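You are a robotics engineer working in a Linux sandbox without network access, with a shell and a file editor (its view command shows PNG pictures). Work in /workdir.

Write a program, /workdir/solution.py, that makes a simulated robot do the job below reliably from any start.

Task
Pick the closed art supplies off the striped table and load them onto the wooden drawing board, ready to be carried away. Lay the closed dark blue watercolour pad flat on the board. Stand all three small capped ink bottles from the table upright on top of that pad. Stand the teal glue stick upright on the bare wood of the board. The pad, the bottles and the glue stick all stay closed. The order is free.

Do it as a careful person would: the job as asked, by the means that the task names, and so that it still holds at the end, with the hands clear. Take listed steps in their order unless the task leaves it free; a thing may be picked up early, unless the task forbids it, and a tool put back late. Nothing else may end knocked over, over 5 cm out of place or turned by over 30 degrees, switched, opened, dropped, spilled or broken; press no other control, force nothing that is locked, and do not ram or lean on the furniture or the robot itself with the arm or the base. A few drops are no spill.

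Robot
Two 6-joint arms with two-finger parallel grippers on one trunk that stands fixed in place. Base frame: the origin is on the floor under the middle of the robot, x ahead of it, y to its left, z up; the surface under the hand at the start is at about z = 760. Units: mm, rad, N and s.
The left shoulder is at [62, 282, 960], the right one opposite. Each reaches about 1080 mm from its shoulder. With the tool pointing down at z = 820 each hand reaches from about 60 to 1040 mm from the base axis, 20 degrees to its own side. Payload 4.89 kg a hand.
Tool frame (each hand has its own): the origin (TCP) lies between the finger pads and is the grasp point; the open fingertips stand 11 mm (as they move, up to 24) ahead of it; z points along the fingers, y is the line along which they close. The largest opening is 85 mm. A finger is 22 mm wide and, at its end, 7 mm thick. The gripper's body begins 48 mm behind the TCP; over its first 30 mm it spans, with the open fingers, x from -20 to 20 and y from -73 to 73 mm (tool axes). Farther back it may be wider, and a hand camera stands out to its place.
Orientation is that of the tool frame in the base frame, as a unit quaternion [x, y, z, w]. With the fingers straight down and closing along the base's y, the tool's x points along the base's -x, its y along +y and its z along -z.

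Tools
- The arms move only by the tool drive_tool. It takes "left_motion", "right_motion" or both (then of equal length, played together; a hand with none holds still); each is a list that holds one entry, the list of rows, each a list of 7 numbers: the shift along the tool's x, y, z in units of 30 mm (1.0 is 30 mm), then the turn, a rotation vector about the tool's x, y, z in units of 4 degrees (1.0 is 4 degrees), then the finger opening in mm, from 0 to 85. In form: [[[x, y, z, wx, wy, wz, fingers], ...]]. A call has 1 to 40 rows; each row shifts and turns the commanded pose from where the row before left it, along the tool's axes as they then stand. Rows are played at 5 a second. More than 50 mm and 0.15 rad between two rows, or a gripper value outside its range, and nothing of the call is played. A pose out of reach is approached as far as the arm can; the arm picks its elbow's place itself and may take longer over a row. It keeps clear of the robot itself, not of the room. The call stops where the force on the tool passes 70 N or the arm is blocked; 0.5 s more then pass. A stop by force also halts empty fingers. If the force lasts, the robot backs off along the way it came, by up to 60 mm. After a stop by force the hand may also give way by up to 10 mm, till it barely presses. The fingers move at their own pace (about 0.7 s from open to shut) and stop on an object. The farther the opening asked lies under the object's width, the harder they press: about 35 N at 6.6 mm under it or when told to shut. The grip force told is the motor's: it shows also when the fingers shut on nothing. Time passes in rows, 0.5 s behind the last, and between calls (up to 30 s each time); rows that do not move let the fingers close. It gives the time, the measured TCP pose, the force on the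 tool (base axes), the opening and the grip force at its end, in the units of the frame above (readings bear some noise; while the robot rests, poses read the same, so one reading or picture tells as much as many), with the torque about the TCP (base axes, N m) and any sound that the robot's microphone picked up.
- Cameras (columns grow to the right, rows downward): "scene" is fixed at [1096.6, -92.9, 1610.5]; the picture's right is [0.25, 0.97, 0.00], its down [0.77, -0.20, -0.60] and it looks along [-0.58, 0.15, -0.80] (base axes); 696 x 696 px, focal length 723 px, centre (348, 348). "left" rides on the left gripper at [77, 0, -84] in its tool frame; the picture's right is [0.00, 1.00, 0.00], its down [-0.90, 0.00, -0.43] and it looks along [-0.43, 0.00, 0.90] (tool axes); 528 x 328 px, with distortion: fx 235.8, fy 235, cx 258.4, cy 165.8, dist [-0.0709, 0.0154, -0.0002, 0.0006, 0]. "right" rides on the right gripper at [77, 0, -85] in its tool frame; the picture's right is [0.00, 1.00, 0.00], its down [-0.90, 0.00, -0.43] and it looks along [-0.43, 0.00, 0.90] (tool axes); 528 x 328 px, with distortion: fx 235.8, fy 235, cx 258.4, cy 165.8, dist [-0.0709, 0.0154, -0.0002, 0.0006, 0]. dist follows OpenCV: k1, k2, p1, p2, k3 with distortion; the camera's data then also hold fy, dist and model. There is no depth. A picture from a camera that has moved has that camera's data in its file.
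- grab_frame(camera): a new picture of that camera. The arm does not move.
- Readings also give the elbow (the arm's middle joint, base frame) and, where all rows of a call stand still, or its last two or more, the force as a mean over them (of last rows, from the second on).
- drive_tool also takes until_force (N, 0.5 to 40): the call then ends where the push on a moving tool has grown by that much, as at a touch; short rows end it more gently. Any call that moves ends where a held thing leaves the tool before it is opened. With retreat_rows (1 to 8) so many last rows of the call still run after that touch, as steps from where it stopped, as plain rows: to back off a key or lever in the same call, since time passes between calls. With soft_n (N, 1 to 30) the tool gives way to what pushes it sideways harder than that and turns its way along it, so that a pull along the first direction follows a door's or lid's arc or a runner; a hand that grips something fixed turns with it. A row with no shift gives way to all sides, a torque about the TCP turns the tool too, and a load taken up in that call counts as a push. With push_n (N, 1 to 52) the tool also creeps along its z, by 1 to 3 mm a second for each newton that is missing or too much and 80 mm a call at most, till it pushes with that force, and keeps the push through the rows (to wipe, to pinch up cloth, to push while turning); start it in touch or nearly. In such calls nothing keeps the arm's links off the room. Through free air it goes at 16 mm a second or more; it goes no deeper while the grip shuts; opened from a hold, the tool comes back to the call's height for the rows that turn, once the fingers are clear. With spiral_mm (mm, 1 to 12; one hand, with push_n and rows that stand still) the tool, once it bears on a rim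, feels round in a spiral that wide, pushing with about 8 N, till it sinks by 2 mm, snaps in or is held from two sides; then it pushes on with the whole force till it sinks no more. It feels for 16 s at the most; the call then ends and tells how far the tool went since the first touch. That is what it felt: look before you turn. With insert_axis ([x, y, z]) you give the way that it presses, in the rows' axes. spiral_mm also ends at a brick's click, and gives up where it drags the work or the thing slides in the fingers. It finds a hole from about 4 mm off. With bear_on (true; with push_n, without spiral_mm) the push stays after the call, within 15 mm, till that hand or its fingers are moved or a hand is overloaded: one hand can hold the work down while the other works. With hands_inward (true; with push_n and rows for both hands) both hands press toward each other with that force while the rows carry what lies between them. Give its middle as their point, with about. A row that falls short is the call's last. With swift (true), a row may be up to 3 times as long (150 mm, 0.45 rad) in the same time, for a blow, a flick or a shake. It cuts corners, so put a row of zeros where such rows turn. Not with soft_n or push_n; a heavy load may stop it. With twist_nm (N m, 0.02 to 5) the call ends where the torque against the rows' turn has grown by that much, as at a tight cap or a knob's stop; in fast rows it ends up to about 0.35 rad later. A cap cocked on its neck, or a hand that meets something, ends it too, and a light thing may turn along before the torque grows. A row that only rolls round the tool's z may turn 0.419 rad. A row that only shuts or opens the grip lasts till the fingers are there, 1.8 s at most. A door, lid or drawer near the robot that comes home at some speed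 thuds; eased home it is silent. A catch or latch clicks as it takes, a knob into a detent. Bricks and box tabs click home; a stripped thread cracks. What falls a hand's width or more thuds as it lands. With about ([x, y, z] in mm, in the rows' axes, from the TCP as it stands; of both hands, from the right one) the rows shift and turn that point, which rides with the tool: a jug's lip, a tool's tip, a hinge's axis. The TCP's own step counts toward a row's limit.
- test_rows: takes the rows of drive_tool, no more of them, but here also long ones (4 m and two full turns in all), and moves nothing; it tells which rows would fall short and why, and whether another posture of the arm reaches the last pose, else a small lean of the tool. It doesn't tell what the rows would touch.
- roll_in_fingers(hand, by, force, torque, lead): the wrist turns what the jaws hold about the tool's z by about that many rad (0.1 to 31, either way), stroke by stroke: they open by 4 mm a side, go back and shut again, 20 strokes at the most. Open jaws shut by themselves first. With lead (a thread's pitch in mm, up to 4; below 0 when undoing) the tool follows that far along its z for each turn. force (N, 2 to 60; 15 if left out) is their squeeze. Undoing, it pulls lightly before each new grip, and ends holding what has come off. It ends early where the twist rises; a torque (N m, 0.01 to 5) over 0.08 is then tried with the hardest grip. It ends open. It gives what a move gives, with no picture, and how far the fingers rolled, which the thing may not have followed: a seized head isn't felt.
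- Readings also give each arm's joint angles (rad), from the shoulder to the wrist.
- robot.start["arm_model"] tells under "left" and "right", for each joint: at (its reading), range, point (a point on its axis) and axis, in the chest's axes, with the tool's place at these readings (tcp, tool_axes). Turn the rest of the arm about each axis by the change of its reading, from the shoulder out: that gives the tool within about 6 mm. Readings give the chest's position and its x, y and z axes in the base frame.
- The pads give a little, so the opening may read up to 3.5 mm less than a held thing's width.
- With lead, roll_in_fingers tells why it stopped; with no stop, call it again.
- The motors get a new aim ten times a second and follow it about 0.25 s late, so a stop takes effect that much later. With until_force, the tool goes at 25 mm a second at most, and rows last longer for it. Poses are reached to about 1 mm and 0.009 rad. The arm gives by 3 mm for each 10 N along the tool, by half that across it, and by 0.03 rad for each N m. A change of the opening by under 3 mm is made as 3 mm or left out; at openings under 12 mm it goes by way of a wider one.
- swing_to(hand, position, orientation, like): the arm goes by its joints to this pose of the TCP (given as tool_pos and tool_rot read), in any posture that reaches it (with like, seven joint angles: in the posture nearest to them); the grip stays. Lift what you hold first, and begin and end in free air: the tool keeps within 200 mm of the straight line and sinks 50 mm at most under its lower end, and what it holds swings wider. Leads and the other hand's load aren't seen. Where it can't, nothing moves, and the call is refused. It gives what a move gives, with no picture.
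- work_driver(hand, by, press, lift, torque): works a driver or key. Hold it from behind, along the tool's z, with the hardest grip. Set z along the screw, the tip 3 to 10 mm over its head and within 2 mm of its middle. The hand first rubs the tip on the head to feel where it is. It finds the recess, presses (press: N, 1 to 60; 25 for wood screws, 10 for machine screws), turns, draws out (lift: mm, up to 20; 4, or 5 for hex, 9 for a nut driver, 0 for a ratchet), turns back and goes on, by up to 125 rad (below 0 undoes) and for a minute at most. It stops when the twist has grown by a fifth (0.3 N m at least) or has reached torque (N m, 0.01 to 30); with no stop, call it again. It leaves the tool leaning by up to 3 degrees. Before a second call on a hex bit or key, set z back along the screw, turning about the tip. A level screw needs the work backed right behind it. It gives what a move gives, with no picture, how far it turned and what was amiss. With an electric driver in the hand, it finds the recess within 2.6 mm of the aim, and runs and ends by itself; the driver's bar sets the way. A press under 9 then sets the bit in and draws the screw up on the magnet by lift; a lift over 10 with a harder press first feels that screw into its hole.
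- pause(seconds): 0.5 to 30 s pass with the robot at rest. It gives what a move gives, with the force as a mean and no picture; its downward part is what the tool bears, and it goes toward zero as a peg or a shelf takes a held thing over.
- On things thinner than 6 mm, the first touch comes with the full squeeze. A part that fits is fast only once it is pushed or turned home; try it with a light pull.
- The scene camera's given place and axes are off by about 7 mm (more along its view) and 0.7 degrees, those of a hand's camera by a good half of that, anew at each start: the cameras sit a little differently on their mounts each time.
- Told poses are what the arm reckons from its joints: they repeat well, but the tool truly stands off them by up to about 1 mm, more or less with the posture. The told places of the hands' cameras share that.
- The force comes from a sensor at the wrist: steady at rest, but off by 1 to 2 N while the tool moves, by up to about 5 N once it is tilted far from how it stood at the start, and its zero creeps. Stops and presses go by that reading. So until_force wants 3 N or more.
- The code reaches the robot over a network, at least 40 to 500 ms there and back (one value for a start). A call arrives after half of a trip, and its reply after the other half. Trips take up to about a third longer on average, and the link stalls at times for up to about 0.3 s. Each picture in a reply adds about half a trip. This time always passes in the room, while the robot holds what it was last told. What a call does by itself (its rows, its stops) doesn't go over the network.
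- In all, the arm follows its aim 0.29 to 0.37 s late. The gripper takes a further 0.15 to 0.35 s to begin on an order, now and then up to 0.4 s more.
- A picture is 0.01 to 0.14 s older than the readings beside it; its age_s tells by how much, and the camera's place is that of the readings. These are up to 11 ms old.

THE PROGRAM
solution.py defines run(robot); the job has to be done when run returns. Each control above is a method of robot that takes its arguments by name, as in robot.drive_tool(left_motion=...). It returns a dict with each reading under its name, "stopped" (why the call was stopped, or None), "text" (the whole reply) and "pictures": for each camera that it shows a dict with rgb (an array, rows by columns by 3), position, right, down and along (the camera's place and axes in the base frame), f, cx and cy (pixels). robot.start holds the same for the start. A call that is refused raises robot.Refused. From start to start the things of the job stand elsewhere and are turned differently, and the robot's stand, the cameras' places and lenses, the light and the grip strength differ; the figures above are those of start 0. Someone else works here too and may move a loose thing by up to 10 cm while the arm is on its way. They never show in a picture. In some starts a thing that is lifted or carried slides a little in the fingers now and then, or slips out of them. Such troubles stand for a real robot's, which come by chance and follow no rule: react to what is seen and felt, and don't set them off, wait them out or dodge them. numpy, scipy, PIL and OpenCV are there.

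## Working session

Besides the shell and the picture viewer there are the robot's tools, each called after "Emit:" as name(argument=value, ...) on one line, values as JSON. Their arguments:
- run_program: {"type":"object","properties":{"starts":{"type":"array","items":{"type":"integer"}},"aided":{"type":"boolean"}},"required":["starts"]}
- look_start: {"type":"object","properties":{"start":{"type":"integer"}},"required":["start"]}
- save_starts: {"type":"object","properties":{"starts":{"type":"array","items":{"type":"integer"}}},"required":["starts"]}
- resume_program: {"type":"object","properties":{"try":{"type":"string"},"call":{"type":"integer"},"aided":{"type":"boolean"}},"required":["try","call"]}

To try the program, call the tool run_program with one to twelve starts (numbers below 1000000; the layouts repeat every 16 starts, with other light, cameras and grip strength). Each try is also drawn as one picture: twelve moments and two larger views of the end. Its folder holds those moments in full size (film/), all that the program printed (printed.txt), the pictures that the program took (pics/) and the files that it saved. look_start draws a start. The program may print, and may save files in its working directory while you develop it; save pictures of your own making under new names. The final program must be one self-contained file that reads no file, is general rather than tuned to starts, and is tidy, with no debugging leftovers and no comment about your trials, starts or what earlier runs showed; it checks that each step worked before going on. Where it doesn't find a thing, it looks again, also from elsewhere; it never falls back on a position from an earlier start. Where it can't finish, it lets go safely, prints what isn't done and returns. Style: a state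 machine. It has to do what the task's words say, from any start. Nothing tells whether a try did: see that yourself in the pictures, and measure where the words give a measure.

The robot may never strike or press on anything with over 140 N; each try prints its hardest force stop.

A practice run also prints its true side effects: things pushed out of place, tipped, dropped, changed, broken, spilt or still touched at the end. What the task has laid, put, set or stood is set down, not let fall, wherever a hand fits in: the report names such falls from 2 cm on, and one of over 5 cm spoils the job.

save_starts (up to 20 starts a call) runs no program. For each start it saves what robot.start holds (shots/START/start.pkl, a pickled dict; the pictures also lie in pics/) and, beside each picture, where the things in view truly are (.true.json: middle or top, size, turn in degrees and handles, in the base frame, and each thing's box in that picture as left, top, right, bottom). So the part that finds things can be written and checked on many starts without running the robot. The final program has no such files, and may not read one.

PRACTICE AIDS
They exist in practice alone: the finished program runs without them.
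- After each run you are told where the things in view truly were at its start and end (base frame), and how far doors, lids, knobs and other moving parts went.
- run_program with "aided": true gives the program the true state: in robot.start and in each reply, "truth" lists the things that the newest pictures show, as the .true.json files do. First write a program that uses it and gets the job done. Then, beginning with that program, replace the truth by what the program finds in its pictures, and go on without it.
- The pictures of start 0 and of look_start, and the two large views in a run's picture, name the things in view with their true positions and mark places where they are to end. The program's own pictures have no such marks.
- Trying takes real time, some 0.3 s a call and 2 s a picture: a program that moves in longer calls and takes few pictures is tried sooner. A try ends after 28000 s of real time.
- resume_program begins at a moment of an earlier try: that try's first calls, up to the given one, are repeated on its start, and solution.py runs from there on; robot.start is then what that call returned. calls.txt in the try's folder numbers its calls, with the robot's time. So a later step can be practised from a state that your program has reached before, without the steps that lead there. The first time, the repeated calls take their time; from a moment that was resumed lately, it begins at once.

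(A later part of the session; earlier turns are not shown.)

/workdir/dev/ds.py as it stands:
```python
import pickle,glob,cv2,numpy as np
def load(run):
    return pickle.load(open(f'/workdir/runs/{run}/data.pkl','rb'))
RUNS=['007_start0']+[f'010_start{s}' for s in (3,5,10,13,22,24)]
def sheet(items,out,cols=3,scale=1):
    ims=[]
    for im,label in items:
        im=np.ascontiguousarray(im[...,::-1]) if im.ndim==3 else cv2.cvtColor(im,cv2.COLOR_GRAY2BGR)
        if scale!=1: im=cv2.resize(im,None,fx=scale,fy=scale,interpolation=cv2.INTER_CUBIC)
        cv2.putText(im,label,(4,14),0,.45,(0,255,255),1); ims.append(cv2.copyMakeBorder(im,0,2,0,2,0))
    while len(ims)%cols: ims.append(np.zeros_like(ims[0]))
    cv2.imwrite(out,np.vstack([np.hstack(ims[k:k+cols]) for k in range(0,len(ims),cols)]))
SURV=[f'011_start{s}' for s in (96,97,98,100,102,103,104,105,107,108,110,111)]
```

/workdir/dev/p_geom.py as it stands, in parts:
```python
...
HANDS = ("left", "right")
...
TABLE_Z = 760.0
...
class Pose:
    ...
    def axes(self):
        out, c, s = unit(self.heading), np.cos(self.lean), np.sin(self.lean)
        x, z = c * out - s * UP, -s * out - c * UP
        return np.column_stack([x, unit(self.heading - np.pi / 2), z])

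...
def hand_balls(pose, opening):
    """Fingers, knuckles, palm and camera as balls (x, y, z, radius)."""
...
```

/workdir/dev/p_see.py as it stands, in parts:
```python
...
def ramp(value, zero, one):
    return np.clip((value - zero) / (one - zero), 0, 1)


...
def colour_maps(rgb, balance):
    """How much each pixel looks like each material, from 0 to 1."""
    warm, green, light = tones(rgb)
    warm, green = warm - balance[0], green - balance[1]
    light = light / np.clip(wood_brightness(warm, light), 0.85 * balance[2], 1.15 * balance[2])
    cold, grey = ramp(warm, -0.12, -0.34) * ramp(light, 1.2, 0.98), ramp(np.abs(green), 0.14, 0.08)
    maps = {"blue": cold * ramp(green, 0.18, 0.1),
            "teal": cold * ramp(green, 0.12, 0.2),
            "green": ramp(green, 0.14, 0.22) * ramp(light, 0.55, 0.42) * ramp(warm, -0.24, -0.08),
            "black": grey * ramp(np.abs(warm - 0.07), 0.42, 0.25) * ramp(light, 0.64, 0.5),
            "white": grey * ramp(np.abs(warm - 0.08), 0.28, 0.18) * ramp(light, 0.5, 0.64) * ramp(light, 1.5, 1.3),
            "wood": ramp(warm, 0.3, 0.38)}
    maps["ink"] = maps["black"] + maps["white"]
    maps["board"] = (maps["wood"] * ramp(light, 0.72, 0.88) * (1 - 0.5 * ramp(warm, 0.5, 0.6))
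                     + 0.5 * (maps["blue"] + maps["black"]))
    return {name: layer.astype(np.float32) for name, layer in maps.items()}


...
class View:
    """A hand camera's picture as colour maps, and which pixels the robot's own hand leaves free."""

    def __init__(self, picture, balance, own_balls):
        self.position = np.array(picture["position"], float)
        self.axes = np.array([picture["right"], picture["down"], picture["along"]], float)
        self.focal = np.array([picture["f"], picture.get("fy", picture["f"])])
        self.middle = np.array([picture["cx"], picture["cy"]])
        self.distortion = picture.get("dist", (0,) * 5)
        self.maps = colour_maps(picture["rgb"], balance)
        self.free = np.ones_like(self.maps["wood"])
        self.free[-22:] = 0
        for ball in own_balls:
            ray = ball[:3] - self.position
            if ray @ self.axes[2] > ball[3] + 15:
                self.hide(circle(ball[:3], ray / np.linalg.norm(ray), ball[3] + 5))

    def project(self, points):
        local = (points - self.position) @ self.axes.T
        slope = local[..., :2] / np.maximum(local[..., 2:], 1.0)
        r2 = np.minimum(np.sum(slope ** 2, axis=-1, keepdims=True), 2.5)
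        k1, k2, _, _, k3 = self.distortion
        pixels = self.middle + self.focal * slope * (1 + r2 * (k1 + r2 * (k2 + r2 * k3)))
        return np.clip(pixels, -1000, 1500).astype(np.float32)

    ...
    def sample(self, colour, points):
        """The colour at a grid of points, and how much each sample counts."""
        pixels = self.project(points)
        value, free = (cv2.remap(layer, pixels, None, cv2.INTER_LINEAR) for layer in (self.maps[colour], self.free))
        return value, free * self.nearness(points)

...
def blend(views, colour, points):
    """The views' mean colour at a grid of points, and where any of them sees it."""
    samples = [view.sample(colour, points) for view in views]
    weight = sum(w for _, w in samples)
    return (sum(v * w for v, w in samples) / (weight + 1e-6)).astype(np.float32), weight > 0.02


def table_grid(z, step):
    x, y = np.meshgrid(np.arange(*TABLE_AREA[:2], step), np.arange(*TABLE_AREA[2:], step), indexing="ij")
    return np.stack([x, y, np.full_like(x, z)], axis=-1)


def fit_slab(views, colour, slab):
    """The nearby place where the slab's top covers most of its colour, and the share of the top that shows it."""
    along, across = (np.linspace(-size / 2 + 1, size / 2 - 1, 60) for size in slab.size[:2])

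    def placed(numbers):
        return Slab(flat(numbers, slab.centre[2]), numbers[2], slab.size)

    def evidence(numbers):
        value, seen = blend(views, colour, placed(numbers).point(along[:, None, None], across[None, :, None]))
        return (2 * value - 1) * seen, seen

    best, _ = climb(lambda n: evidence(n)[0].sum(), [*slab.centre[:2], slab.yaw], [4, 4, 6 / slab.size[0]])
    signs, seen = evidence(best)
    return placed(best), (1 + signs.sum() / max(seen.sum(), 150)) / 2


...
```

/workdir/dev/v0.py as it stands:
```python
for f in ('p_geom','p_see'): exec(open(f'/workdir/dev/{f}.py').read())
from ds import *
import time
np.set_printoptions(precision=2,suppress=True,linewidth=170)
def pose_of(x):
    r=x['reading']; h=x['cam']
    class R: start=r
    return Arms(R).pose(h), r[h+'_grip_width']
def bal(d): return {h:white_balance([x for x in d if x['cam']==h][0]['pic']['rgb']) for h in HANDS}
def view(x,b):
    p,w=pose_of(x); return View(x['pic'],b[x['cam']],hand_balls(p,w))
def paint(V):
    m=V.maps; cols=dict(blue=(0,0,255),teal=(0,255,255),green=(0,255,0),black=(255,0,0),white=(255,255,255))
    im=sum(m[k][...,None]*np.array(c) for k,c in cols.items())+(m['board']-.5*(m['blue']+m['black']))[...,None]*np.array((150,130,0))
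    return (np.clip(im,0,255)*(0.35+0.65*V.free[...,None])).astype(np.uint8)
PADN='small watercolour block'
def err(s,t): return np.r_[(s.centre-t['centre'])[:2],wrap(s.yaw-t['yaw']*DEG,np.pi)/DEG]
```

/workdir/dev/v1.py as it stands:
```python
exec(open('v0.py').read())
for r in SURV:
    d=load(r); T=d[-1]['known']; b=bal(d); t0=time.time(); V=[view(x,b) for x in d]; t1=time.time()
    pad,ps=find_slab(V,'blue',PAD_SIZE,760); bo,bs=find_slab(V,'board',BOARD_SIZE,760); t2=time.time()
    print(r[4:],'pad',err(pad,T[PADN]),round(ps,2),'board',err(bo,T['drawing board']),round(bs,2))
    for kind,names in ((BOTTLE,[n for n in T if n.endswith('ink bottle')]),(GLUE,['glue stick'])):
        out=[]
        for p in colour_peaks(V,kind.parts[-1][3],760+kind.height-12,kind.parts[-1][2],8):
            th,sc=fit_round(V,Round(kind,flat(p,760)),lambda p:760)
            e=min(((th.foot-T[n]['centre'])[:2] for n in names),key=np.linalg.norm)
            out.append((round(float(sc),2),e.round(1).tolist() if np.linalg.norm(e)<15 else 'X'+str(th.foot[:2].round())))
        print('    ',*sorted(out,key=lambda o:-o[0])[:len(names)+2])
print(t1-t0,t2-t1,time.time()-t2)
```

Emit:
run_program(starts=[112,115,117,119,120,122,125,126], aided=true)

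```text
start 112: the program ran to its end; ended at 23 s after 15 calls; force stops 0; side effects: none; picture: runs/012_start112/film.png
truly, at the start (base frame, mm): small watercolour block middle [515.0, -100.0, 765.0], turned 0.0 degrees; drawing board middle [655.0, 258.0, 763.0], turned 85.0 degrees; red ink bottle middle [570.0, -260.0, 791.0], turned -90.0 degrees; green ink bottle middle [680.0, -300.0, 791.0], turned -90.0 degrees; blue ink bottle middle [700.0, 0.0, 791.0], turned -90.0 degrees; glue stick middle [849.0, 287.0, 808.0], turned 36.0 degrees; lid middle [570.0, -260.0, 818.0], turned -90.0 degrees; lid middle [680.0, -300.0, 818.0], turned -90.0 degrees; small watercolour block cover middle [515.0, -102.0, 772.0], turned to -0.0 degrees (shut 0.0, open 180.0); lid middle [700.0, 0.0, 818.0], turned -90.0 degrees; paper towel middle [820.0, -145.0, 760.0], its own corners [[767.0, -64.0, 761.0], [740.0, -201.0, 760.0], [873.0, -227.0, 760.0], [899.0, -89.0, 761.0]], 0% lying open; mixing flap middle [840.0, -215.0, 772.0], turned to 180.0 degrees (shut 0.0, open 180.0); mixing dish middle [795.0, -410.0, 767.0], turned -87.0 degrees; bright gold pan middle [911.0, -205.0, 767.0], turned -90.0 degrees; pale gold pan middle [911.0, -189.0, 767.0], turned -90.0 degrees; silver pan middle [910.0, -221.0, 767.0], turned -90.0 degrees
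truly, at the end (base frame, mm): small watercolour block middle [515.0, -100.0, 765.0], turned 0.0 degrees; drawing board middle [655.0, 258.0, 763.0], turned 85.0 degrees; red ink bottle middle [570.0, -260.0, 791.0], turned -90.0 degrees; green ink bottle middle [680.0, -300.0, 791.0], turned -90.0 degrees; blue ink bottle middle [700.0, 0.0, 791.0], turned -90.0 degrees; glue stick middle [849.0, 287.0, 808.0], turned 36.0 degrees; lid middle [680.0, -300.0, 818.0], turned -90.0 degrees; lid middle [700.0, 0.0, 818.0], turned -90.0 degrees; lid middle [570.0, -260.0, 818.0], turned -90.0 degrees; mixing dish middle [795.0, -410.0, 767.0], turned -87.0 degrees; measuring jug middle [795.0, -640.0, 832.0], turned -98.0 degrees; flower painting middle [893.0, 30.0, 761.0], its own corners [[814.0, 112.0, 762.0], [825.0, -57.0, 763.0], [970.0, -50.0, 762.0], [964.0, 115.0, 762.0]], 0% lying open; mixing flap middle [840.0, -215.0, 772.0], turned to 180.0 degrees (shut 0.0, open 180.0); sponge middle [940.0, -400.0, 776.0]; small watercolour block cover middle [515.0, -102.0, 772.0], turned to -0.0 degrees (shut 0.0, open 180.0); mint pan middle [932.0, -301.0, 767.0], turned -90.0 degrees
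truly, parts that move: small watercolour block cover turns from 0 (shut) to 180 (open) degrees: -0 at the start, -0 to -0 on the way, -0 at the end; mixing flap turns from 0 (shut) to 180 (open) degrees: 180 at the start, 180 to 180 on the way, 180 at the end

start 115: the program ran to its end; ended at 17 s after 15 calls; force stops 0; side effects: none; picture: runs/012_start115/film.png
truly, at the start (base frame, mm): small watercolour block middle [583.0, -77.0, 765.0], turned 8.0 degrees; drawing board middle [651.0, 273.0, 763.0], turned -123.0 degrees; red ink bottle middle [620.0, -260.0, 791.0], turned -90.0 degrees; green ink bottle middle [730.0, -300.0, 791.0], turned -90.0 degrees; blue ink bottle middle [750.0, 0.0, 791.0], turned -90.0 degrees; glue stick middle [1040.0, 153.0, 808.0], turned -104.0 degrees; lid middle [730.0, -300.0, 818.0], turned -90.0 degrees; lid middle [620.0, -260.0, 818.0], turned -90.0 degrees; mixing dish middle [845.0, -410.0, 767.0], turned -87.0 degrees; mixing flap middle [890.0, -215.0, 772.0], turned to 180.0 degrees (shut 0.0, open 180.0); small watercolour block cover middle [583.0, -79.0, 772.0], turned to -0.0 degrees (shut 0.0, open 180.0); paper towel middle [870.0, -145.0, 760.0], its own corners [[817.0, -64.0, 761.0], [790.0, -201.0, 760.0], [923.0, -227.0, 760.0], [949.0, -89.0, 761.0]], 0% lying open; lid middle [750.0, 0.0, 818.0], turned -90.0 degrees; pearl green pan middle [960.0, -253.0, 767.0], turned -90.0 degrees; pearl blue pan middle [960.0, -237.0, 767.0], turned -90.0 degrees; silver pan middle [960.0, -221.0, 767.0], turned -90.0 degrees
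truly, at the end (base frame, mm): small watercolour block middle [583.0, -77.0, 765.0], turned 8.0 degrees; drawing board middle [651.0, 273.0, 763.0], turned -123.0 degrees; red ink bottle middle [620.0, -260.0, 791.0], turned -90.0 degrees; green ink bottle middle [730.0, -300.0, 791.0], turned -90.0 degrees; blue ink bottle middle [750.0, 0.0, 791.0], turned -90.0 degrees; glue stick middle [1040.0, 153.0, 808.0], turned -104.0 degrees; lid middle [730.0, -300.0, 818.0], turned -90.0 degrees; lid middle [750.0, 0.0, 818.0], turned -90.0 degrees; lid middle [620.0, -260.0, 818.0], turned -90.0 degrees; mixing dish middle [845.0, -410.0, 767.0], turned -87.0 degrees; small watercolour block cover middle [583.0, -79.0, 772.0], turned to -0.0 degrees (shut 0.0, open 180.0); flower painting middle [943.0, 30.0, 761.0], its own corners [[864.0, 112.0, 762.0], [875.0, -57.0, 763.0], [1020.0, -50.0, 762.0], [1014.0, 115.0, 762.0]], 0% lying open; mixing flap middle [890.0, -215.0, 772.0], turned to 180.0 degrees (shut 0.0, open 180.0); sponge middle [990.0, -400.0, 776.0]
truly, parts that move: mixing flap turns from 0 (shut) to 180 (open) degrees: 180 at the start, 180 to 180 on the way, 180 at the end; small watercolour block cover turns from 0 (shut) to 180 (open) degrees: -0 at the start, -0 to -0 on the way, -0 at the end

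start 117: the program ran to its end; ended at 21 s after 15 calls; force stops 0; side effects: none; picture: runs/012_start117/film.png
truly, at the start (base frame, mm): small watercolour block middle [557.0, -174.0, 765.0], turned 162.0 degrees; drawing board middle [625.0, 144.0, 763.0], turned 177.0 degrees; red ink bottle middle [570.0, -310.0, 791.0], turned -90.0 degrees; green ink bottle middle [680.0, -350.0, 791.0], turned -90.0 degrees; blue ink bottle middle [700.0, -50.0, 791.0], turned -90.0 degrees; glue stick middle [1031.0, 75.0, 808.0], turned -75.0 degrees; lid middle [680.0, -350.0, 818.0], turned -90.0 degrees; lid middle [570.0, -310.0, 818.0], turned -90.0 degrees; mixing dish middle [795.0, -460.0, 767.0], turned -87.0 degrees; measuring jug middle [795.0, -690.0, 832.0], turned -98.0 degrees; mixing flap middle [840.0, -265.0, 772.0], turned to 180.0 degrees (shut 0.0, open 180.0); sponge middle [940.0, -450.0, 776.0]; small watercolour block cover middle [557.0, -173.0, 772.0], turned to -0.0 degrees (shut 0.0, open 180.0); mint pan middle [932.0, -351.0, 767.0], turned -90.0 degrees; pearl green pan middle [910.0, -303.0, 767.0], turned -90.0 degrees; lid middle [700.0, -50.0, 818.0], turned -90.0 degrees
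truly, at the end (base frame, mm): small watercolour block middle [557.0, -174.0, 765.0], turned 162.0 degrees; drawing board middle [625.0, 144.0, 763.0], turned 177.0 degrees; red ink bottle middle [570.0, -310.0, 791.0], turned -90.0 degrees; green ink bottle middle [680.0, -350.0, 791.0], turned -90.0 degrees; blue ink bottle middle [700.0, -50.0, 791.0], turned -90.0 degrees; glue stick middle [1031.0, 75.0, 808.0], turned -75.0 degrees; lid middle [680.0, -350.0, 818.0], turned -90.0 degrees; lid middle [570.0, -310.0, 818.0], turned -90.0 degrees; lid middle [700.0, -50.0, 818.0], turned -90.0 degrees; mixing dish middle [795.0, -460.0, 767.0], turned -87.0 degrees; mixing flap middle [840.0, -265.0, 772.0], turned to 180.0 degrees (shut 0.0, open 180.0); small watercolour block cover middle [557.0, -173.0, 772.0], turned to -0.0 degrees (shut 0.0, open 180.0); flower painting middle [893.0, -20.0, 761.0], its own corners [[814.0, 62.0, 762.0], [825.0, -107.0, 763.0], [970.0, -100.0, 762.0], [964.0, 65.0, 762.0]], 0% lying open; paper towel middle [820.0, -195.0, 760.0], its own corners [[767.0, -114.0, 761.0], [740.0, -251.0, 760.0], [873.0, -277.0, 760.0], [899.0, -139.0, 761.0]], 0% lying open; pearl green pan middle [910.0, -303.0, 767.0], turned -90.0 degrees; sponge middle [940.0, -450.0, 776.0]
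truly, parts that move: mixing flap turns from 0 (shut) to 180 (open) degrees: 180 at the start, 180 to 180 on the way, 180 at the end; small watercolour block cover turns from 0 (shut) to 180 (open) degrees: -0 at the start, -0 to -0 on the way, -0 at the end

start 119: the program ran to its end; ended at 19 s after 15 calls; force stops 0; side effects: none; picture: runs/012_start119/film.png
truly, at the start (base frame, mm): small watercolour block middle [507.0, -18.0, 765.0], turned 179.0 degrees; drawing board middle [550.0, 266.0, 763.0], turned -172.0 degrees; red ink bottle middle [520.0, -260.0, 791.0], turned -90.0 degrees; green ink bottle middle [630.0, -300.0, 791.0], turned -90.0 degrees; blue ink bottle middle [650.0, 0.0, 791.0], turned -90.0 degrees; glue stick middle [1012.0, 150.0, 808.0], turned 19.0 degrees; lid middle [630.0, -300.0, 818.0], turned -90.0 degrees; lid middle [520.0, -260.0, 818.0], turned -90.0 degrees; mixing dish middle [745.0, -410.0, 767.0], turned -87.0 degrees; mixing flap middle [790.0, -215.0, 772.0], turned to 180.0 degrees (shut 0.0, open 180.0); pearl green pan middle [860.0, -253.0, 767.0], turned -90.0 degrees; pearl blue pan middle [860.0, -237.0, 767.0], turned -90.0 degrees; mint pan middle [882.0, -301.0, 767.0], turned -90.0 degrees; lime pan middle [882.0, -285.0, 767.0], turned -90.0 degrees; silver pan middle [860.0, -221.0, 767.0], turned -90.0 degrees; paper towel middle [770.0, -145.0, 760.0], its own corners [[717.0, -64.0, 761.0], [690.0, -201.0, 760.0], [823.0, -227.0, 760.0], [849.0, -89.0, 761.0]], 0% lying open
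truly, at the end (base frame, mm): small watercolour block middle [507.0, -18.0, 765.0], turned 179.0 degrees; drawing board middle [550.0, 266.0, 763.0], turned -172.0 degrees; red ink bottle middle [520.0, -260.0, 791.0], turned -90.0 degrees; green ink bottle middle [630.0, -300.0, 791.0], turned -90.0 degrees; blue ink bottle middle [650.0, 0.0, 791.0], turned -90.0 degrees; glue stick middle [1012.0, 150.0, 808.0], turned 19.0 degrees; lid middle [630.0, -300.0, 818.0], turned -90.0 degrees; lid middle [650.0, 0.0, 818.0], turned -90.0 degrees; lid middle [520.0, -260.0, 818.0], turned -90.0 degrees; mixing dish middle [745.0, -410.0, 767.0], turned -87.0 degrees; measuring jug middle [745.0, -640.0, 832.0], turned -98.0 degrees; flower painting middle [843.0, 30.0, 761.0], its own corners [[764.0, 112.0, 762.0], [775.0, -57.0, 763.0], [920.0, -50.0, 762.0], [914.0, 115.0, 762.0]], 0% lying open; sponge middle [890.0, -400.0, 776.0]; mixing flap middle [790.0, -215.0, 772.0], turned to 180.0 degrees (shut 0.0, open 180.0); small watercolour block cover middle [507.0, -17.0, 772.0], turned to -0.0 degrees (shut 0.0, open 180.0); mint pan middle [882.0, -301.0, 767.0], turned -90.0 degrees
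truly, parts that move: mixing flap turns from 0 (shut) to 180 (open) degrees: 180 at the start, 180 to 180 on the way, 180 at the end; small watercolour block cover turns from 0 (shut) to 180 (open) degrees: -0 at the start, -0 to -0 on the way, -0 at the end

start 120: the program ran to its end; ended at 17 s after 15 calls; force stops 0; side effects: none; picture: runs/012_start120/film.png
truly, at the start (base frame, mm): small watercolour block middle [532.0, -125.0, 765.0], turned 27.0 degrees; drawing board middle [622.0, 275.0, 763.0], turned 3.0 degrees; red ink bottle middle [570.0, -260.0, 791.0], turned -90.0 degrees; green ink bottle middle [680.0, -300.0, 791.0], turned -90.0 degrees; blue ink bottle middle [700.0, 0.0, 791.0], turned -90.0 degrees; glue stick middle [767.0, -17.0, 808.0], turned 9.0 degrees; lid middle [570.0, -260.0, 818.0], turned -90.0 degrees; lid middle [680.0, -300.0, 818.0], turned -90.0 degrees; small watercolour block cover middle [533.0, -126.0, 772.0], turned to -0.0 degrees (shut 0.0, open 180.0); mixing dish middle [795.0, -410.0, 767.0], turned -87.0 degrees; mixing flap middle [840.0, -215.0, 772.0], turned to 180.0 degrees (shut 0.0, open 180.0); lid middle [700.0, 0.0, 818.0], turned -90.0 degrees; paper towel middle [820.0, -145.0, 760.0], its own corners [[767.0, -64.0, 761.0], [740.0, -201.0, 760.0], [873.0, -227.0, 760.0], [899.0, -89.0, 761.0]], 0% lying open; pearl green pan middle [910.0, -253.0, 767.0], turned -90.0 degrees; pearl blue pan middle [910.0, -237.0, 767.0], turned -90.0 degrees; silver pan middle [910.0, -221.0, 767.0], turned -90.0 degrees
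truly, at the end (base frame, mm): small watercolour block middle [532.0, -125.0, 765.0], turned 27.0 degrees; drawing board middle [622.0, 275.0, 763.0], turned 3.0 degrees; red ink bottle middle [570.0, -260.0, 791.0], turned -90.0 degrees; green ink bottle middle [680.0, -300.0, 791.0], turned -90.0 degrees; blue ink bottle middle [700.0, 0.0, 791.0], turned -90.0 degrees; glue stick middle [767.0, -17.0, 808.0], turned 9.0 degrees; lid middle [680.0, -300.0, 818.0], turned -90.0 degrees; lid middle [700.0, 0.0, 818.0], turned -90.0 degrees; lid middle [570.0, -260.0, 818.0], turned -90.0 degrees; mixing dish middle [795.0, -410.0, 767.0], turned -87.0 degrees; flower painting middle [893.0, 30.0, 761.0], its own corners [[814.0, 112.0, 762.0], [825.0, -57.0, 763.0], [970.0, -50.0, 762.0], [964.0, 115.0, 762.0]], 0% lying open; mixing flap middle [840.0, -215.0, 772.0], turned to 180.0 degrees (shut 0.0, open 180.0); sponge middle [940.0, -400.0, 776.0]; small watercolour block cover middle [533.0, -126.0, 772.0], turned to -0.0 degrees (shut 0.0, open 180.0); mint pan middle [932.0, -301.0, 767.0], turned -90.0 degrees; pearl green pan middle [910.0, -253.0, 767.0], turned -90.0 degrees
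truly, parts that move: small watercolour block cover turns from 0 (shut) to 180 (open) degrees: -0 at the start, -0 to -0 on the way, -0 at the end; mixing flap turns from 0 (shut) to 180 (open) degrees: 180 at the start, 180 to 180 on the way, 180 at the end

start 122: the program ran to its end; ended at 15 s after 15 calls; force stops 0; side effects: none; picture: runs/012_start122/film.png
truly, at the start (base frame, mm): small watercolour block middle [561.0, -68.0, 765.0], turned -9.0 degrees; drawing board middle [581.0, 389.0, 763.0], turned 93.0 degrees; red ink bottle middle [570.0, -260.0, 791.0], turned -90.0 degrees; green ink bottle middle [680.0, -300.0, 791.0], turned -90.0 degrees; blue ink bottle middle [700.0, 0.0, 791.0], turned -90.0 degrees; glue stick middle [1068.0, 211.0, 808.0], turned -47.0 degrees; lid middle [570.0, -260.0, 818.0], turned -90.0 degrees; small watercolour block cover middle [561.0, -70.0, 772.0], turned to -0.0 degrees (shut 0.0, open 180.0); lid middle [680.0, -300.0, 818.0], turned -90.0 degrees; lid middle [700.0, 0.0, 818.0], turned -90.0 degrees; paper towel middle [820.0, -145.0, 760.0], its own corners [[767.0, -64.0, 761.0], [740.0, -201.0, 760.0], [873.0, -227.0, 760.0], [899.0, -89.0, 761.0]], 0% lying open; mixing flap middle [840.0, -215.0, 772.0], turned to 180.0 degrees (shut 0.0, open 180.0)
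truly, at the end (base frame, mm): small watercolour block middle [561.0, -68.0, 765.0], turned -9.0 degrees; drawing board middle [581.0, 389.0, 763.0], turned 93.0 degrees; red ink bottle middle [570.0, -260.0, 791.0], turned -90.0 degrees; green ink bottle middle [680.0, -300.0, 791.0], turned -90.0 degrees; blue ink bottle middle [700.0, 0.0, 791.0], turned -90.0 degrees; glue stick middle [1068.0, 211.0, 808.0], turned -47.0 degrees; lid middle [680.0, -300.0, 818.0], turned -90.0 degrees; lid middle [700.0, 0.0, 818.0], turned -90.0 degrees; lid middle [570.0, -260.0, 818.0], turned -90.0 degrees; mixing dish middle [795.0, -410.0, 767.0], turned -87.0 degrees; measuring jug middle [795.0, -640.0, 832.0], turned -98.0 degrees; small watercolour block cover middle [561.0, -70.0, 772.0], turned to -0.0 degrees (shut 0.0, open 180.0); flower painting middle [893.0, 30.0, 761.0], its own corners [[814.0, 112.0, 762.0], [825.0, -57.0, 763.0], [970.0, -50.0, 762.0], [964.0, 115.0, 762.0]], 0% lying open; mixing flap middle [840.0, -215.0, 772.0], turned to 180.0 degrees (shut 0.0, open 180.0); sponge middle [940.0, -400.0, 776.0]; mint pan middle [932.0, -301.0, 767.0], turned -90.0 degrees
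truly, parts that move: small watercolour block cover turns from 0 (shut) to 180 (open) degrees: -0 at the start, -0 to -0 on the way, -0 at the end; mixing flap turns from 0 (shut) to 180 (open) degrees: 180 at the start, 180 to 180 on the way, 180 at the end

start 125: the program ran to its end; ended at 23 s after 15 calls; force stops 0; side effects: none; picture: runs/012_start125/film.png
truly, at the start (base frame, mm): small watercolour block middle [535.0, -66.0, 765.0], turned -25.0 degrees; drawing board middle [584.0, 442.0, 763.0], turned -95.0 degrees; red ink bottle middle [570.0, -210.0, 791.0], turned -90.0 degrees; green ink bottle middle [680.0, -250.0, 791.0], turned -90.0 degrees; blue ink bottle middle [700.0, 50.0, 791.0], turned -90.0 degrees; glue stick middle [798.0, 195.0, 808.0], turned -26.0 degrees; lid middle [570.0, -210.0, 818.0], turned -90.0 degrees; lid middle [680.0, -250.0, 818.0], turned -90.0 degrees; small watercolour block cover middle [534.0, -67.0, 772.0], turned to -0.0 degrees (shut 0.0, open 180.0); lid middle [700.0, 50.0, 818.0], turned -90.0 degrees; blank sheet middle [825.0, 640.0, 760.0], its own corners [[745.0, 717.0, 761.0], [756.0, 552.0, 761.0], [906.0, 563.0, 761.0], [894.0, 727.0, 761.0]], 0% lying open; paper towel middle [820.0, -95.0, 760.0], its own corners [[767.0, -14.0, 761.0], [740.0, -151.0, 760.0], [873.0, -177.0, 760.0], [899.0, -39.0, 761.0]], 0% lying open; mixing flap middle [840.0, -165.0, 772.0], turned to 180.0 degrees (shut 0.0, open 180.0); kneaded eraser middle [1014.0, 258.0, 766.0]; mixing dish middle [795.0, -360.0, 767.0], turned -87.0 degrees; round brush middle [1050.0, 394.0, 764.0], turned -2.0 degrees
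truly, at the end (base frame, mm): small watercolour block middle [535.0, -66.0, 765.0], turned -25.0 degrees; drawing board middle [584.0, 442.0, 763.0], turned -95.0 degrees; red ink bottle middle [570.0, -210.0, 791.0], turned -90.0 degrees; green ink bottle middle [680.0, -250.0, 791.0], turned -90.0 degrees; blue ink bottle middle [700.0, 50.0, 791.0], turned -90.0 degrees; glue stick middle [798.0, 195.0, 808.0], turned -26.0 degrees; lid middle [700.0, 50.0, 818.0], turned -90.0 degrees; lid middle [680.0, -250.0, 818.0], turned -90.0 degrees; lid middle [570.0, -210.0, 818.0], turned -90.0 degrees; measuring jug middle [795.0, -590.0, 832.0], turned -98.0 degrees; mixing dish middle [795.0, -360.0, 767.0], turned -87.0 degrees; flower painting middle [893.0, 80.0, 761.0], its own corners [[814.0, 162.0, 762.0], [825.0, -7.0, 763.0], [970.0, 0.0, 762.0], [964.0, 165.0, 762.0]], 0% lying open; small watercolour block cover middle [534.0, -67.0, 772.0], turned to -0.0 degrees (shut 0.0, open 180.0); paper towel middle [820.0, -95.0, 760.0], its own corners [[767.0, -14.0, 761.0], [740.0, -151.0, 760.0], [873.0, -177.0, 760.0], [899.0, -39.0, 761.0]], 0% lying open; sponge middle [940.0, -350.0, 776.0]; mixing flap middle [840.0, -165.0, 772.0], turned to 180.0 degrees (shut 0.0, open 180.0)
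truly, parts that move: small watercolour block cover turns from 0 (shut) to 180 (open) degrees: -0 at the start, -0 to -0 on the way, -0 at the end; mixing flap turns from 0 (shut) to 180 (open) degrees: 180 at the start, 180 to 180 on the way, 180 at the end

start 126: the program ran to its end; ended at 19 s after 15 calls; force stops 0; side effects: none; picture: runs/012_start126/film.png
truly, at the start (base frame, mm): small watercolour block middle [540.0, -46.0, 765.0], turned -41.0 degrees; drawing board middle [632.0, 322.0, 763.0], turned -171.0 degrees; red ink bottle middle [570.0, -260.0, 791.0], turned -90.0 degrees; green ink bottle middle [680.0, -300.0, 791.0], turned -90.0 degrees; blue ink bottle middle [700.0, 0.0, 791.0], turned -90.0 degrees; glue stick middle [976.0, 273.0, 808.0], turned -23.0 degrees; lid middle [570.0, -260.0, 818.0], turned -90.0 degrees; lid middle [680.0, -300.0, 818.0], turned -90.0 degrees; small watercolour block cover middle [539.0, -47.0, 772.0], turned to -0.0 degrees (shut 0.0, open 180.0); lid middle [700.0, 0.0, 818.0], turned -90.0 degrees; paper towel middle [820.0, -145.0, 760.0], its own corners [[767.0, -64.0, 761.0], [740.0, -201.0, 760.0], [873.0, -227.0, 760.0], [899.0, -89.0, 761.0]], 0% lying open; blank sheet middle [825.0, 590.0, 760.0], its own corners [[745.0, 667.0, 761.0], [756.0, 502.0, 761.0], [906.0, 513.0, 761.0], [894.0, 677.0, 761.0]], 0% lying open; mixing flap middle [840.0, -215.0, 772.0], turned to 180.0 degrees (shut 0.0, open 180.0)
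truly, at the end (base frame, mm): small watercolour block middle [540.0, -46.0, 765.0], turned -41.0 degrees; drawing board middle [632.0, 322.0, 763.0], turned -171.0 degrees; red ink bottle middle [570.0, -260.0, 791.0], turned -90.0 degrees; green ink bottle middle [680.0, -300.0, 791.0], turned -90.0 degrees; blue ink bottle middle [700.0, 0.0, 791.0], turned -90.0 degrees; glue stick middle [976.0, 273.0, 808.0], turned -23.0 degrees; lid middle [680.0, -300.0, 818.0], turned -90.0 degrees; lid middle [700.0, 0.0, 818.0], turned -90.0 degrees; lid middle [570.0, -260.0, 818.0], turned -90.0 degrees; mixing dish middle [795.0, -410.0, 767.0], turned -87.0 degrees; small watercolour block cover middle [539.0, -47.0, 772.0], turned to -0.0 degrees (shut 0.0, open 180.0); flower painting middle [893.0, 30.0, 761.0], its own corners [[814.0, 112.0, 762.0], [825.0, -57.0, 763.0], [970.0, -50.0, 762.0], [964.0, 115.0, 762.0]], 0% lying open; mixing flap middle [840.0, -215.0, 772.0], turned to 180.0 degrees (shut 0.0, open 180.0); sponge middle [940.0, -400.0, 776.0]; mint pan middle [932.0, -301.0, 767.0], turned -90.0 degrees; pearl green pan middle [910.0, -253.0, 767.0], turned -90.0 degrees
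truly, parts that move: small watercolour block cover turns from 0 (shut) to 180 (open) degrees: -0 at the start, -0 to -0 on the way, -0 at the end; mixing flap turns from 0 (shut) to 180 (open) degrees: 180 at the start, 180 to 180 on the way, 180 at the end
```

```bash
cd /workdir/dev && cat >> ds.py <<'EOF'
CAL=[f'012_start{s}' for s in (112,115,117,119,120,122,125,126)]
EOF
python - <<'EOF'
s=open('p_see.py').read()
s=s.replace('''    maps["ink"] = maps["black"] + maps["white"]
''','''    maps["ink"] = maps["black"] + maps["white"]
    maps["table"] = cv2.erode(ramp(cv2.GaussianBlur(warm, (0, 0), 1.5), 0.5, 0.56), np.ones((5, 5)))
    maps["stripe"] = cv2.GaussianBlur(ramp(green, 0.0, 0.1), (0, 0), 2)
''')
s=s.replace('''    def __init__(self, picture, balance, own_balls):
        self.position = np.array(picture["position"], float)
        self.axes = np.array([picture["right"], picture["down"], picture["along"]], float)
''','''    def __init__(self, hand, picture, balance, mount, own_balls):
        self.hand = hand
        self.told = np.array([picture[key] for key in ("position", "right", "down", "along")], float)
        self.remount(mount)
''')
s=s.replace('''    def project(self, points):''','''    def remount(self, mount):
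        """Corrects the camera's told place by a shift and a turn in its own axes."""
        self.position = self.told[0] + mount[:3] @ self.told[1:]
        self.axes = Rotation.from_rotvec(mount[3:]).as_matrix() @ self.told[1:]

    def project(self, points):''')
s=s.replace('''def fit_slab(''','''def fit_mounts(views):
    """How each camera truly sits on its hand: the way in which all views agree on the table's stripes."""
    spread = np.tile([4.0] * 3 + [0.007] * 3, 2)
    grid = table_grid(TABLE_Z, 7.0)
    trust = np.array([np.prod(view.sample("table", grid), axis=0) > 0.1 for view in views])
    edgy = np.abs(blend(views, "stripe", grid)[0] - 0.5) < 0.4
    chosen = edgy & (trust.sum(axis=0) > 1)
    points, trust = grid[chosen][None], trust[:, chosen]

    def mounts(numbers):
        return dict(zip(HANDS, (numbers * spread).reshape(2, 6)))

    def mismatch(numbers):
        for view in views:
            view.remount(mounts(numbers)[view.hand])
        values = np.vstack([view.sample("stripe", points)[0] for view in views])
        return np.append((values - (values * trust).sum(axis=0) / trust.sum(axis=0))[trust], 0.1 * numbers)

    def slopes(numbers):
        return np.column_stack([(mismatch(numbers + d) - mismatch(numbers - d)) / 0.3 for d in 0.15 * np.eye(12)])

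    if not chosen.any():
        return mounts(np.zeros(12))
    return mounts(least_squares(mismatch, np.zeros(12), slopes, bounds=(-4, 4), loss="soft_l1", f_scale=0.1, max_nfev=10).x)


def fit_slab(''')
open('p_see.py','w').write(s)
s=open('v0.py').read()
s=s.replace('''def view(x,b):
    p,w=pose_of(x); return View(x['pic'],b[x['cam']],hand_balls(p,w))''','''def view(x,b,m=None):
    p,w=pose_of(x); return View(x['cam'],x['pic'],b[x['cam']],m[x['cam']] if m else np.zeros(6),hand_balls(p,w))''')
open('v0.py','w').write(s)
s=open('v1.py').read()
s=s.replace('for r in SURV','for r in CAL').replace("t1=time.time()","m=fit_mounts(V); print(*[v*[1,1,1,57,57,57] for v in m.values()]); V=[view(x,b,m) for x in d[:6]]; t1=time.time()")
open('v2.py','w').write(s)
EOF
python v2.py; python -c "
exec(open('v0.py').read())
d=load(CAL[3]); b=bal(d); V=[view(x,b) for x in d]
it=[(x['pic']['rgb'],x['tag']+x['cam']) for x in d]
it+=[((255*(V[i].maps['stripe']*.6+.4)*V[i].maps['table']*V[i].free).astype(np.uint8),'') for i in (6,7)]
sheet(it,'/tmp/a.png',4,.8)"
```

```text
[ -0.5   -4.5  -10.64   0.07  -0.    -0.24] [ 1.36  4.49  6.63 -0.28 -0.24  0.27]
start112 pad [ 0.   -1.    0.24] 0.93 board [-1.    0.   -0.16] 0.92
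     (0.65, [-1.0, 0.0]) (0.61, [1.0, 0.0]) (0.53, [-3.0, -1.0]) (0.4, 'X[ 955. -537.]') (0.33, 'X[319. 218.]')
     (0.67, [1.0, 0.0]) (0.19, 'X[ 835. -206.]') (0.15, 'X[1012. -130.]')
[6.57 0.68 0.38 0.23 0.42 0.18] [ 8.07  0.6   0.29 -0.07 -0.36 -0.04]
start115 pad [-1.   0.5  0. ] 0.92 board [-0.5   2.   -0.05] 0.96
     (0.66, [0.0, 0.0]) (0.58, [2.0, 1.0]) (0.58, [-1.0, 0.0]) (0.39, 'X[ 996. -526.]') (0.38, 'X[ 326. -104.]')
     (0.59, [3.0, 1.0]) (0.14, 'X[ 878. -208.]') (0.13, 'X[1046. -125.]')
[ 3.88  0.54 -3.92  0.53 -0.25  0.15] [-10.53   9.15  -1.49   0.22   0.64  -1.41]
start117 pad [ 16.   -11.5   -1.52] 0.86 board [-1.5  -1.    0.43] 0.58
     (0.33, 'X[323. 222.]') (0.24, 'X[ 912. -560.]') (0.22, 'X[325. 261.]') (0.1, 'X[ 870. -576.]') (0.1, 'X[1144.  103.]')
     (0.38, [4.0, -5.0]) (0.23, 'X[ 891. -407.]') (0.23, 'X[ 923. -397.]')
[ 7.35  2.91 -0.25  0.6  -0.04 -0.63] [ 3.22 -0.44 -1.89 -0.08 -0.   -0.26]
start119 pad [-1.    0.5   0.28] 0.93 board [-2.5  -0.5  -0.12] 0.96
     (0.65, [-1.0, -1.0]) (0.61, [0.0, 0.0]) (0.53, [-4.0, -1.0]) (0.51, 'X[ 897. -523.]') (0.26, 'X[1192.  -36.]')
     (0.68, [1.0, -2.0]) (0.17, 'X[ 790. -205.]') (0.14, 'X[ 950. -125.]')
[ 3.47  0.89  0.9   0.44 -0.08 -0.19] [ 3.74  0.64  3.52 -0.13  0.17 -0.11]
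start120 pad [ 1.5  -1.    0.28] 0.92 board [ 1.5   0.   -0.43] 0.97
     (0.65, [2.0, -1.0]) (0.58, [3.0, 0.0]) (0.52, [-2.0, -1.0]) (0.42, 'X[ 950. -532.]') (0.32, 'X[ 939. -512.]')
     (0.65, [2.0, 0.0]) (0.18, 'X[ 834. -205.]') (0.16, 'X[ 990. -130.]')
[ 0.4   0.18  1.24 -0.09 -0.13  0.45] [-1.26  1.53 -1.06  0.01  0.1   0.09]
start122 pad [ 1.   -0.5  -0.43] 0.93 board [ 1.    0.   -0.28] 0.92
     (0.64, [3.0, -1.0]) (0.56, [4.0, 3.0]) (0.51, [-1.0, 0.0]) (0.42, 'X[ 949. -523.]') (0.42, 'X[ 949. -523.]')
     (0.65, [4.0, 0.0]) (0.17, 'X[ 835. -205.]') (0.16, 'X[ 991. -124.]')
[ 4.1   2.95  1.42 -0.18 -0.36  0.04] [ 6.1   2.59 -2.41 -0.18 -0.07  0.11]
start125 pad [-3.   -1.5   0.28] 0.93 board [-2.    0.5   0.31] 0.88
     (0.66, [0.0, -1.0]) (0.61, [1.0, 0.0]) (0.51, [-3.0, -2.0]) (0.42, 'X[ 945. -471.]') (0.17, 'X[ 734. -703.]')
     (0.65, [-1.0, -2.0]) (0.18, 'X[ 836. -168.]') (0.1, 'X[ 824. -128.]')
[ 4.64 -1.04 -2.51  0.44 -0.05 -0.18] [ 4.28 -5.23  4.22  0.37  0.05  0.13]
start126 pad [-2.5   0.   -0.19] 0.92 board [-1.5   0.    0.07] 0.97
     (0.65, [1.0, -1.0]) (0.57, [0.0, 1.0]) (0.51, [-4.0, -2.0]) (0.45, 'X[ 946. -524.]') (0.26, 'X[322. 264.]')
     (0.68, [1.0, 0.0]) (0.17, 'X[ 832. -205.]') (0.15, 'X[ 990. -126.]')
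1.6192893981933594 0.4414823055267334 0.7183432579040527
```

View /tmp/a.png

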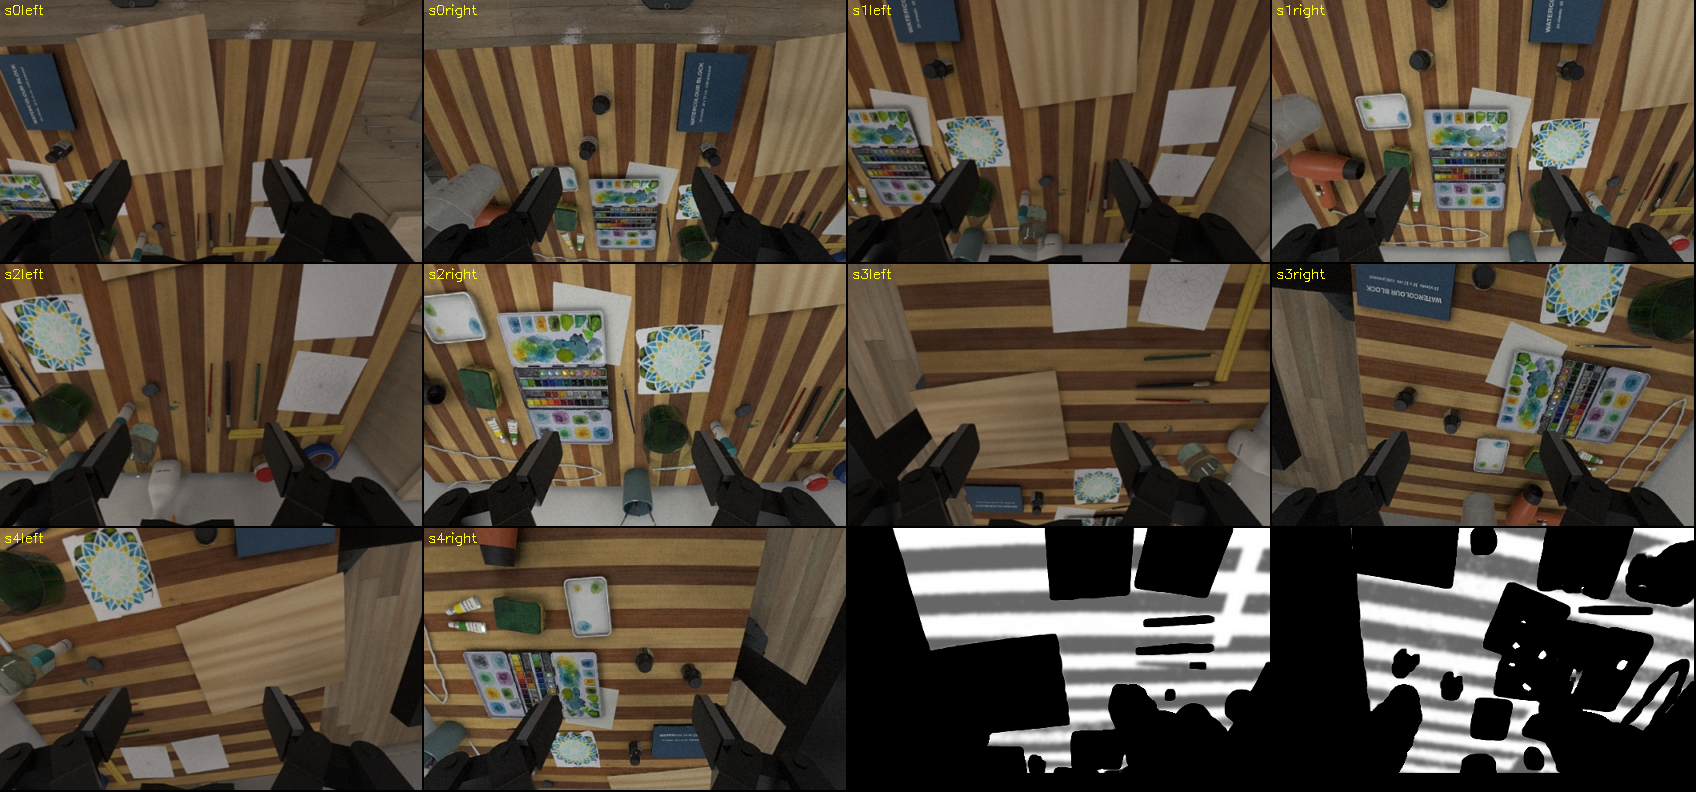

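```bash
cd /workdir/dev && python -c "
exec(open('v0.py').read())
d=load(CAL[2]); b=bal(d); print(b); V=[view(x,b) for x in d]
it=[]
for i in (0,1,3,7): it+=[(d[i]['pic']['rgb'],d[i]['tag']+d[i]['cam']),(paint(V[i]),'')]
sheet(it,'/tmp/a.png',4,.8)"
```

```text
{'left': (np.float32(0.019677639), np.float32(-0.02183175), 108.93804168701172), 'right': (np.float32(0.123799086), np.float32(0.07473135), 84.60595703125)}
```

View /tmp/a.png

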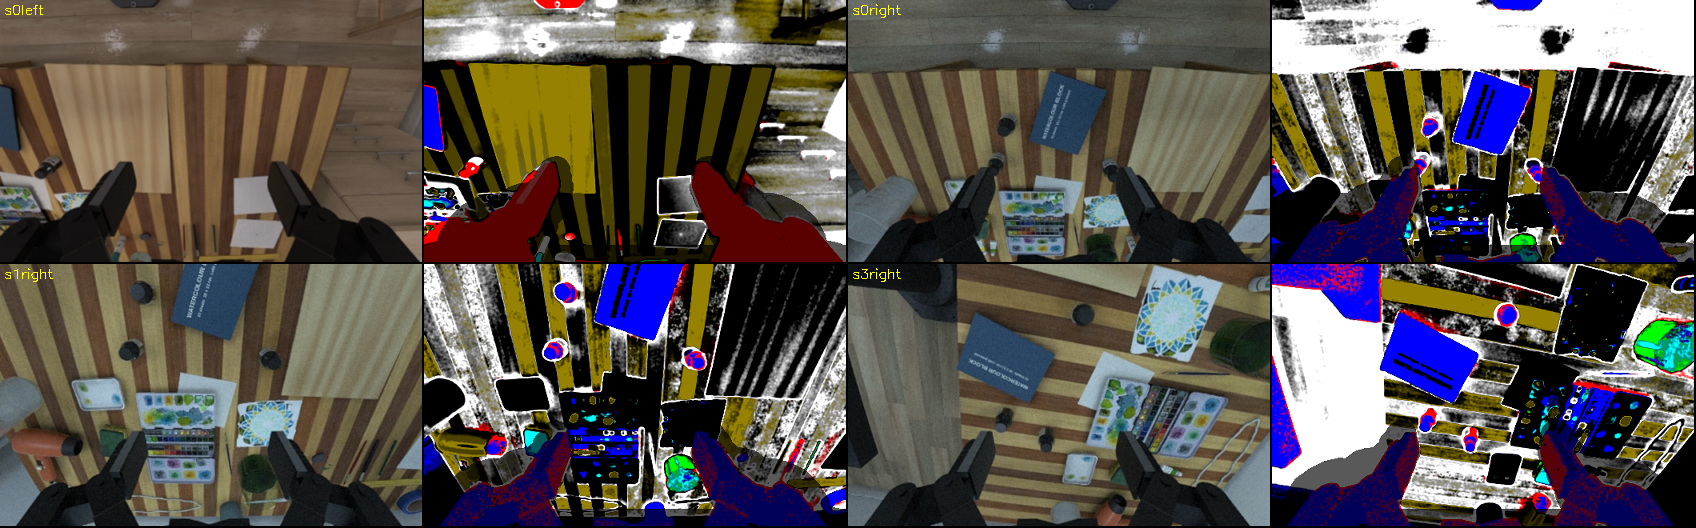

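Emit:
save_starts(starts=[200,201,202,203,204,205,206,207,208,209,210,211,212,213,214,215,216,217,218,219])

```text
shots/200: start.pkl, pics/000_scene.true.json, pics/000_right.true.json, pics/000_left.true.json
shots/201: start.pkl, pics/000_scene.true.json, pics/000_right.true.json, pics/000_left.true.json
shots/202: start.pkl, pics/000_scene.true.json, pics/000_right.true.json, pics/000_left.true.json
shots/203: start.pkl, pics/000_scene.true.json, pics/000_right.true.json, pics/000_left.true.json
shots/204: start.pkl, pics/000_scene.true.json, pics/000_right.true.json, pics/000_left.true.json
shots/205: start.pkl, pics/000_scene.true.json, pics/000_right.true.json, pics/000_left.true.json
shots/206: start.pkl, pics/000_scene.true.json, pics/000_right.true.json, pics/000_left.true.json
shots/207: start.pkl, pics/000_scene.true.json, pics/000_right.true.json, pics/000_left.true.json
shots/208: start.pkl, pics/000_scene.true.json, pics/000_right.true.json, pics/000_left.true.json
shots/209: start.pkl, pics/000_scene.true.json, pics/000_right.true.json, pics/000_left.true.json
shots/210: start.pkl, pics/000_scene.true.json, pics/000_right.true.json, pics/000_left.true.json
shots/211: start.pkl, pics/000_scene.true.json, pics/000_right.true.json, pics/000_left.true.json
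shots/212: start.pkl, pics/000_scene.true.json, pics/000_right.true.json, pics/000_left.true.json
shots/213: start.pkl, pics/000_scene.true.json, pics/000_right.true.json, pics/000_left.true.json
shots/214: start.pkl, pics/000_scene.true.json, pics/000_right.true.json, pics/000_left.true.json
shots/215: start.pkl, pics/000_scene.true.json, pics/000_right.true.json, pics/000_left.true.json
shots/216: start.pkl, pics/000_scene.true.json, pics/000_right.true.json, pics/000_left.true.json
shots/217: start.pkl, pics/000_scene.true.json, pics/000_right.true.json, pics/000_left.true.json
shots/218: start.pkl, pics/000_scene.true.json, pics/000_right.true.json, pics/000_left.true.json
shots/219: start.pkl, pics/000_scene.true.json, pics/000_right.true.json, pics/000_left.true.json
```

Emit:
save_starts(starts=[220,221,222,223,224,225,226,227,228,229,230,231,232,233,234,235,236,237,238,239])

```text
shots/220: start.pkl, pics/000_scene.true.json, pics/000_right.true.json, pics/000_left.true.json
shots/221: start.pkl, pics/000_scene.true.json, pics/000_right.true.json, pics/000_left.true.json
shots/222: start.pkl, pics/000_scene.true.json, pics/000_right.true.json, pics/000_left.true.json
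shots/223: start.pkl, pics/000_scene.true.json, pics/000_right.true.json, pics/000_left.true.json
shots/224: start.pkl, pics/000_scene.true.json, pics/000_right.true.json, pics/000_left.true.json
shots/225: start.pkl, pics/000_scene.true.json, pics/000_right.true.json, pics/000_left.true.json
shots/226: start.pkl, pics/000_scene.true.json, pics/000_right.true.json, pics/000_left.true.json
shots/227: start.pkl, pics/000_scene.true.json, pics/000_right.true.json, pics/000_left.true.json
shots/228: start.pkl, pics/000_scene.true.json, pics/000_right.true.json, pics/000_left.true.json
shots/229: start.pkl, pics/000_scene.true.json, pics/000_right.true.json, pics/000_left.true.json
shots/230: start.pkl, pics/000_scene.true.json, pics/000_right.true.json, pics/000_left.true.json
shots/231: start.pkl, pics/000_scene.true.json, pics/000_right.true.json, pics/000_left.true.json
shots/232: start.pkl, pics/000_scene.true.json, pics/000_right.true.json, pics/000_left.true.json
shots/233: start.pkl, pics/000_scene.true.json, pics/000_right.true.json, pics/000_left.true.json
shots/234: start.pkl, pics/000_scene.true.json, pics/000_right.true.json, pics/000_left.true.json
shots/235: start.pkl, pics/000_scene.true.json, pics/000_right.true.json, pics/000_left.true.json
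shots/236: start.pkl, pics/000_scene.true.json, pics/000_right.true.json, pics/000_left.true.json
shots/237: start.pkl, pics/000_scene.true.json, pics/000_right.true.json, pics/000_left.true.json
shots/238: start.pkl, pics/000_scene.true.json, pics/000_right.true.json, pics/000_left.true.json
shots/239: start.pkl, pics/000_scene.true.json, pics/000_right.true.json, pics/000_left.true.json
```

Emit:
save_starts(starts=[240,241,242,243,244,245,246,247,248,249,250,251,252,253,254,255,256,257,258,259])

```text
shots/240: start.pkl, pics/000_scene.true.json, pics/000_right.true.json, pics/000_left.true.json
shots/241: start.pkl, pics/000_scene.true.json, pics/000_right.true.json, pics/000_left.true.json
shots/242: start.pkl, pics/000_scene.true.json, pics/000_right.true.json, pics/000_left.true.json
shots/243: start.pkl, pics/000_scene.true.json, pics/000_right.true.json, pics/000_left.true.json
shots/244: start.pkl, pics/000_scene.true.json, pics/000_right.true.json, pics/000_left.true.json
shots/245: start.pkl, pics/000_scene.true.json, pics/000_right.true.json, pics/000_left.true.json
shots/246: start.pkl, pics/000_scene.true.json, pics/000_right.true.json, pics/000_left.true.json
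shots/247: start.pkl, pics/000_scene.true.json, pics/000_right.true.json, pics/000_left.true.json
shots/248: start.pkl, pics/000_scene.true.json, pics/000_right.true.json, pics/000_left.true.json
shots/249: start.pkl, pics/000_scene.true.json, pics/000_right.true.json, pics/000_left.true.json
shots/250: start.pkl, pics/000_scene.true.json, pics/000_right.true.json, pics/000_left.true.json
shots/251: start.pkl, pics/000_scene.true.json, pics/000_right.true.json, pics/000_left.true.json
shots/252: start.pkl, pics/000_scene.true.json, pics/000_right.true.json, pics/000_left.true.json
shots/253: start.pkl, pics/000_scene.true.json, pics/000_right.true.json, pics/000_left.true.json
shots/254: start.pkl, pics/000_scene.true.json, pics/000_right.true.json, pics/000_left.true.json
shots/255: start.pkl, pics/000_scene.true.json, pics/000_right.true.json, pics/000_left.true.json
shots/256: start.pkl, pics/000_scene.true.json, pics/000_right.true.json, pics/000_left.true.json
shots/257: start.pkl, pics/000_scene.true.json, pics/000_right.true.json, pics/000_left.true.json
shots/258: start.pkl, pics/000_scene.true.json, pics/000_right.true.json, pics/000_left.true.json
shots/259: start.pkl, pics/000_scene.true.json, pics/000_right.true.json, pics/000_left.true.json
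```

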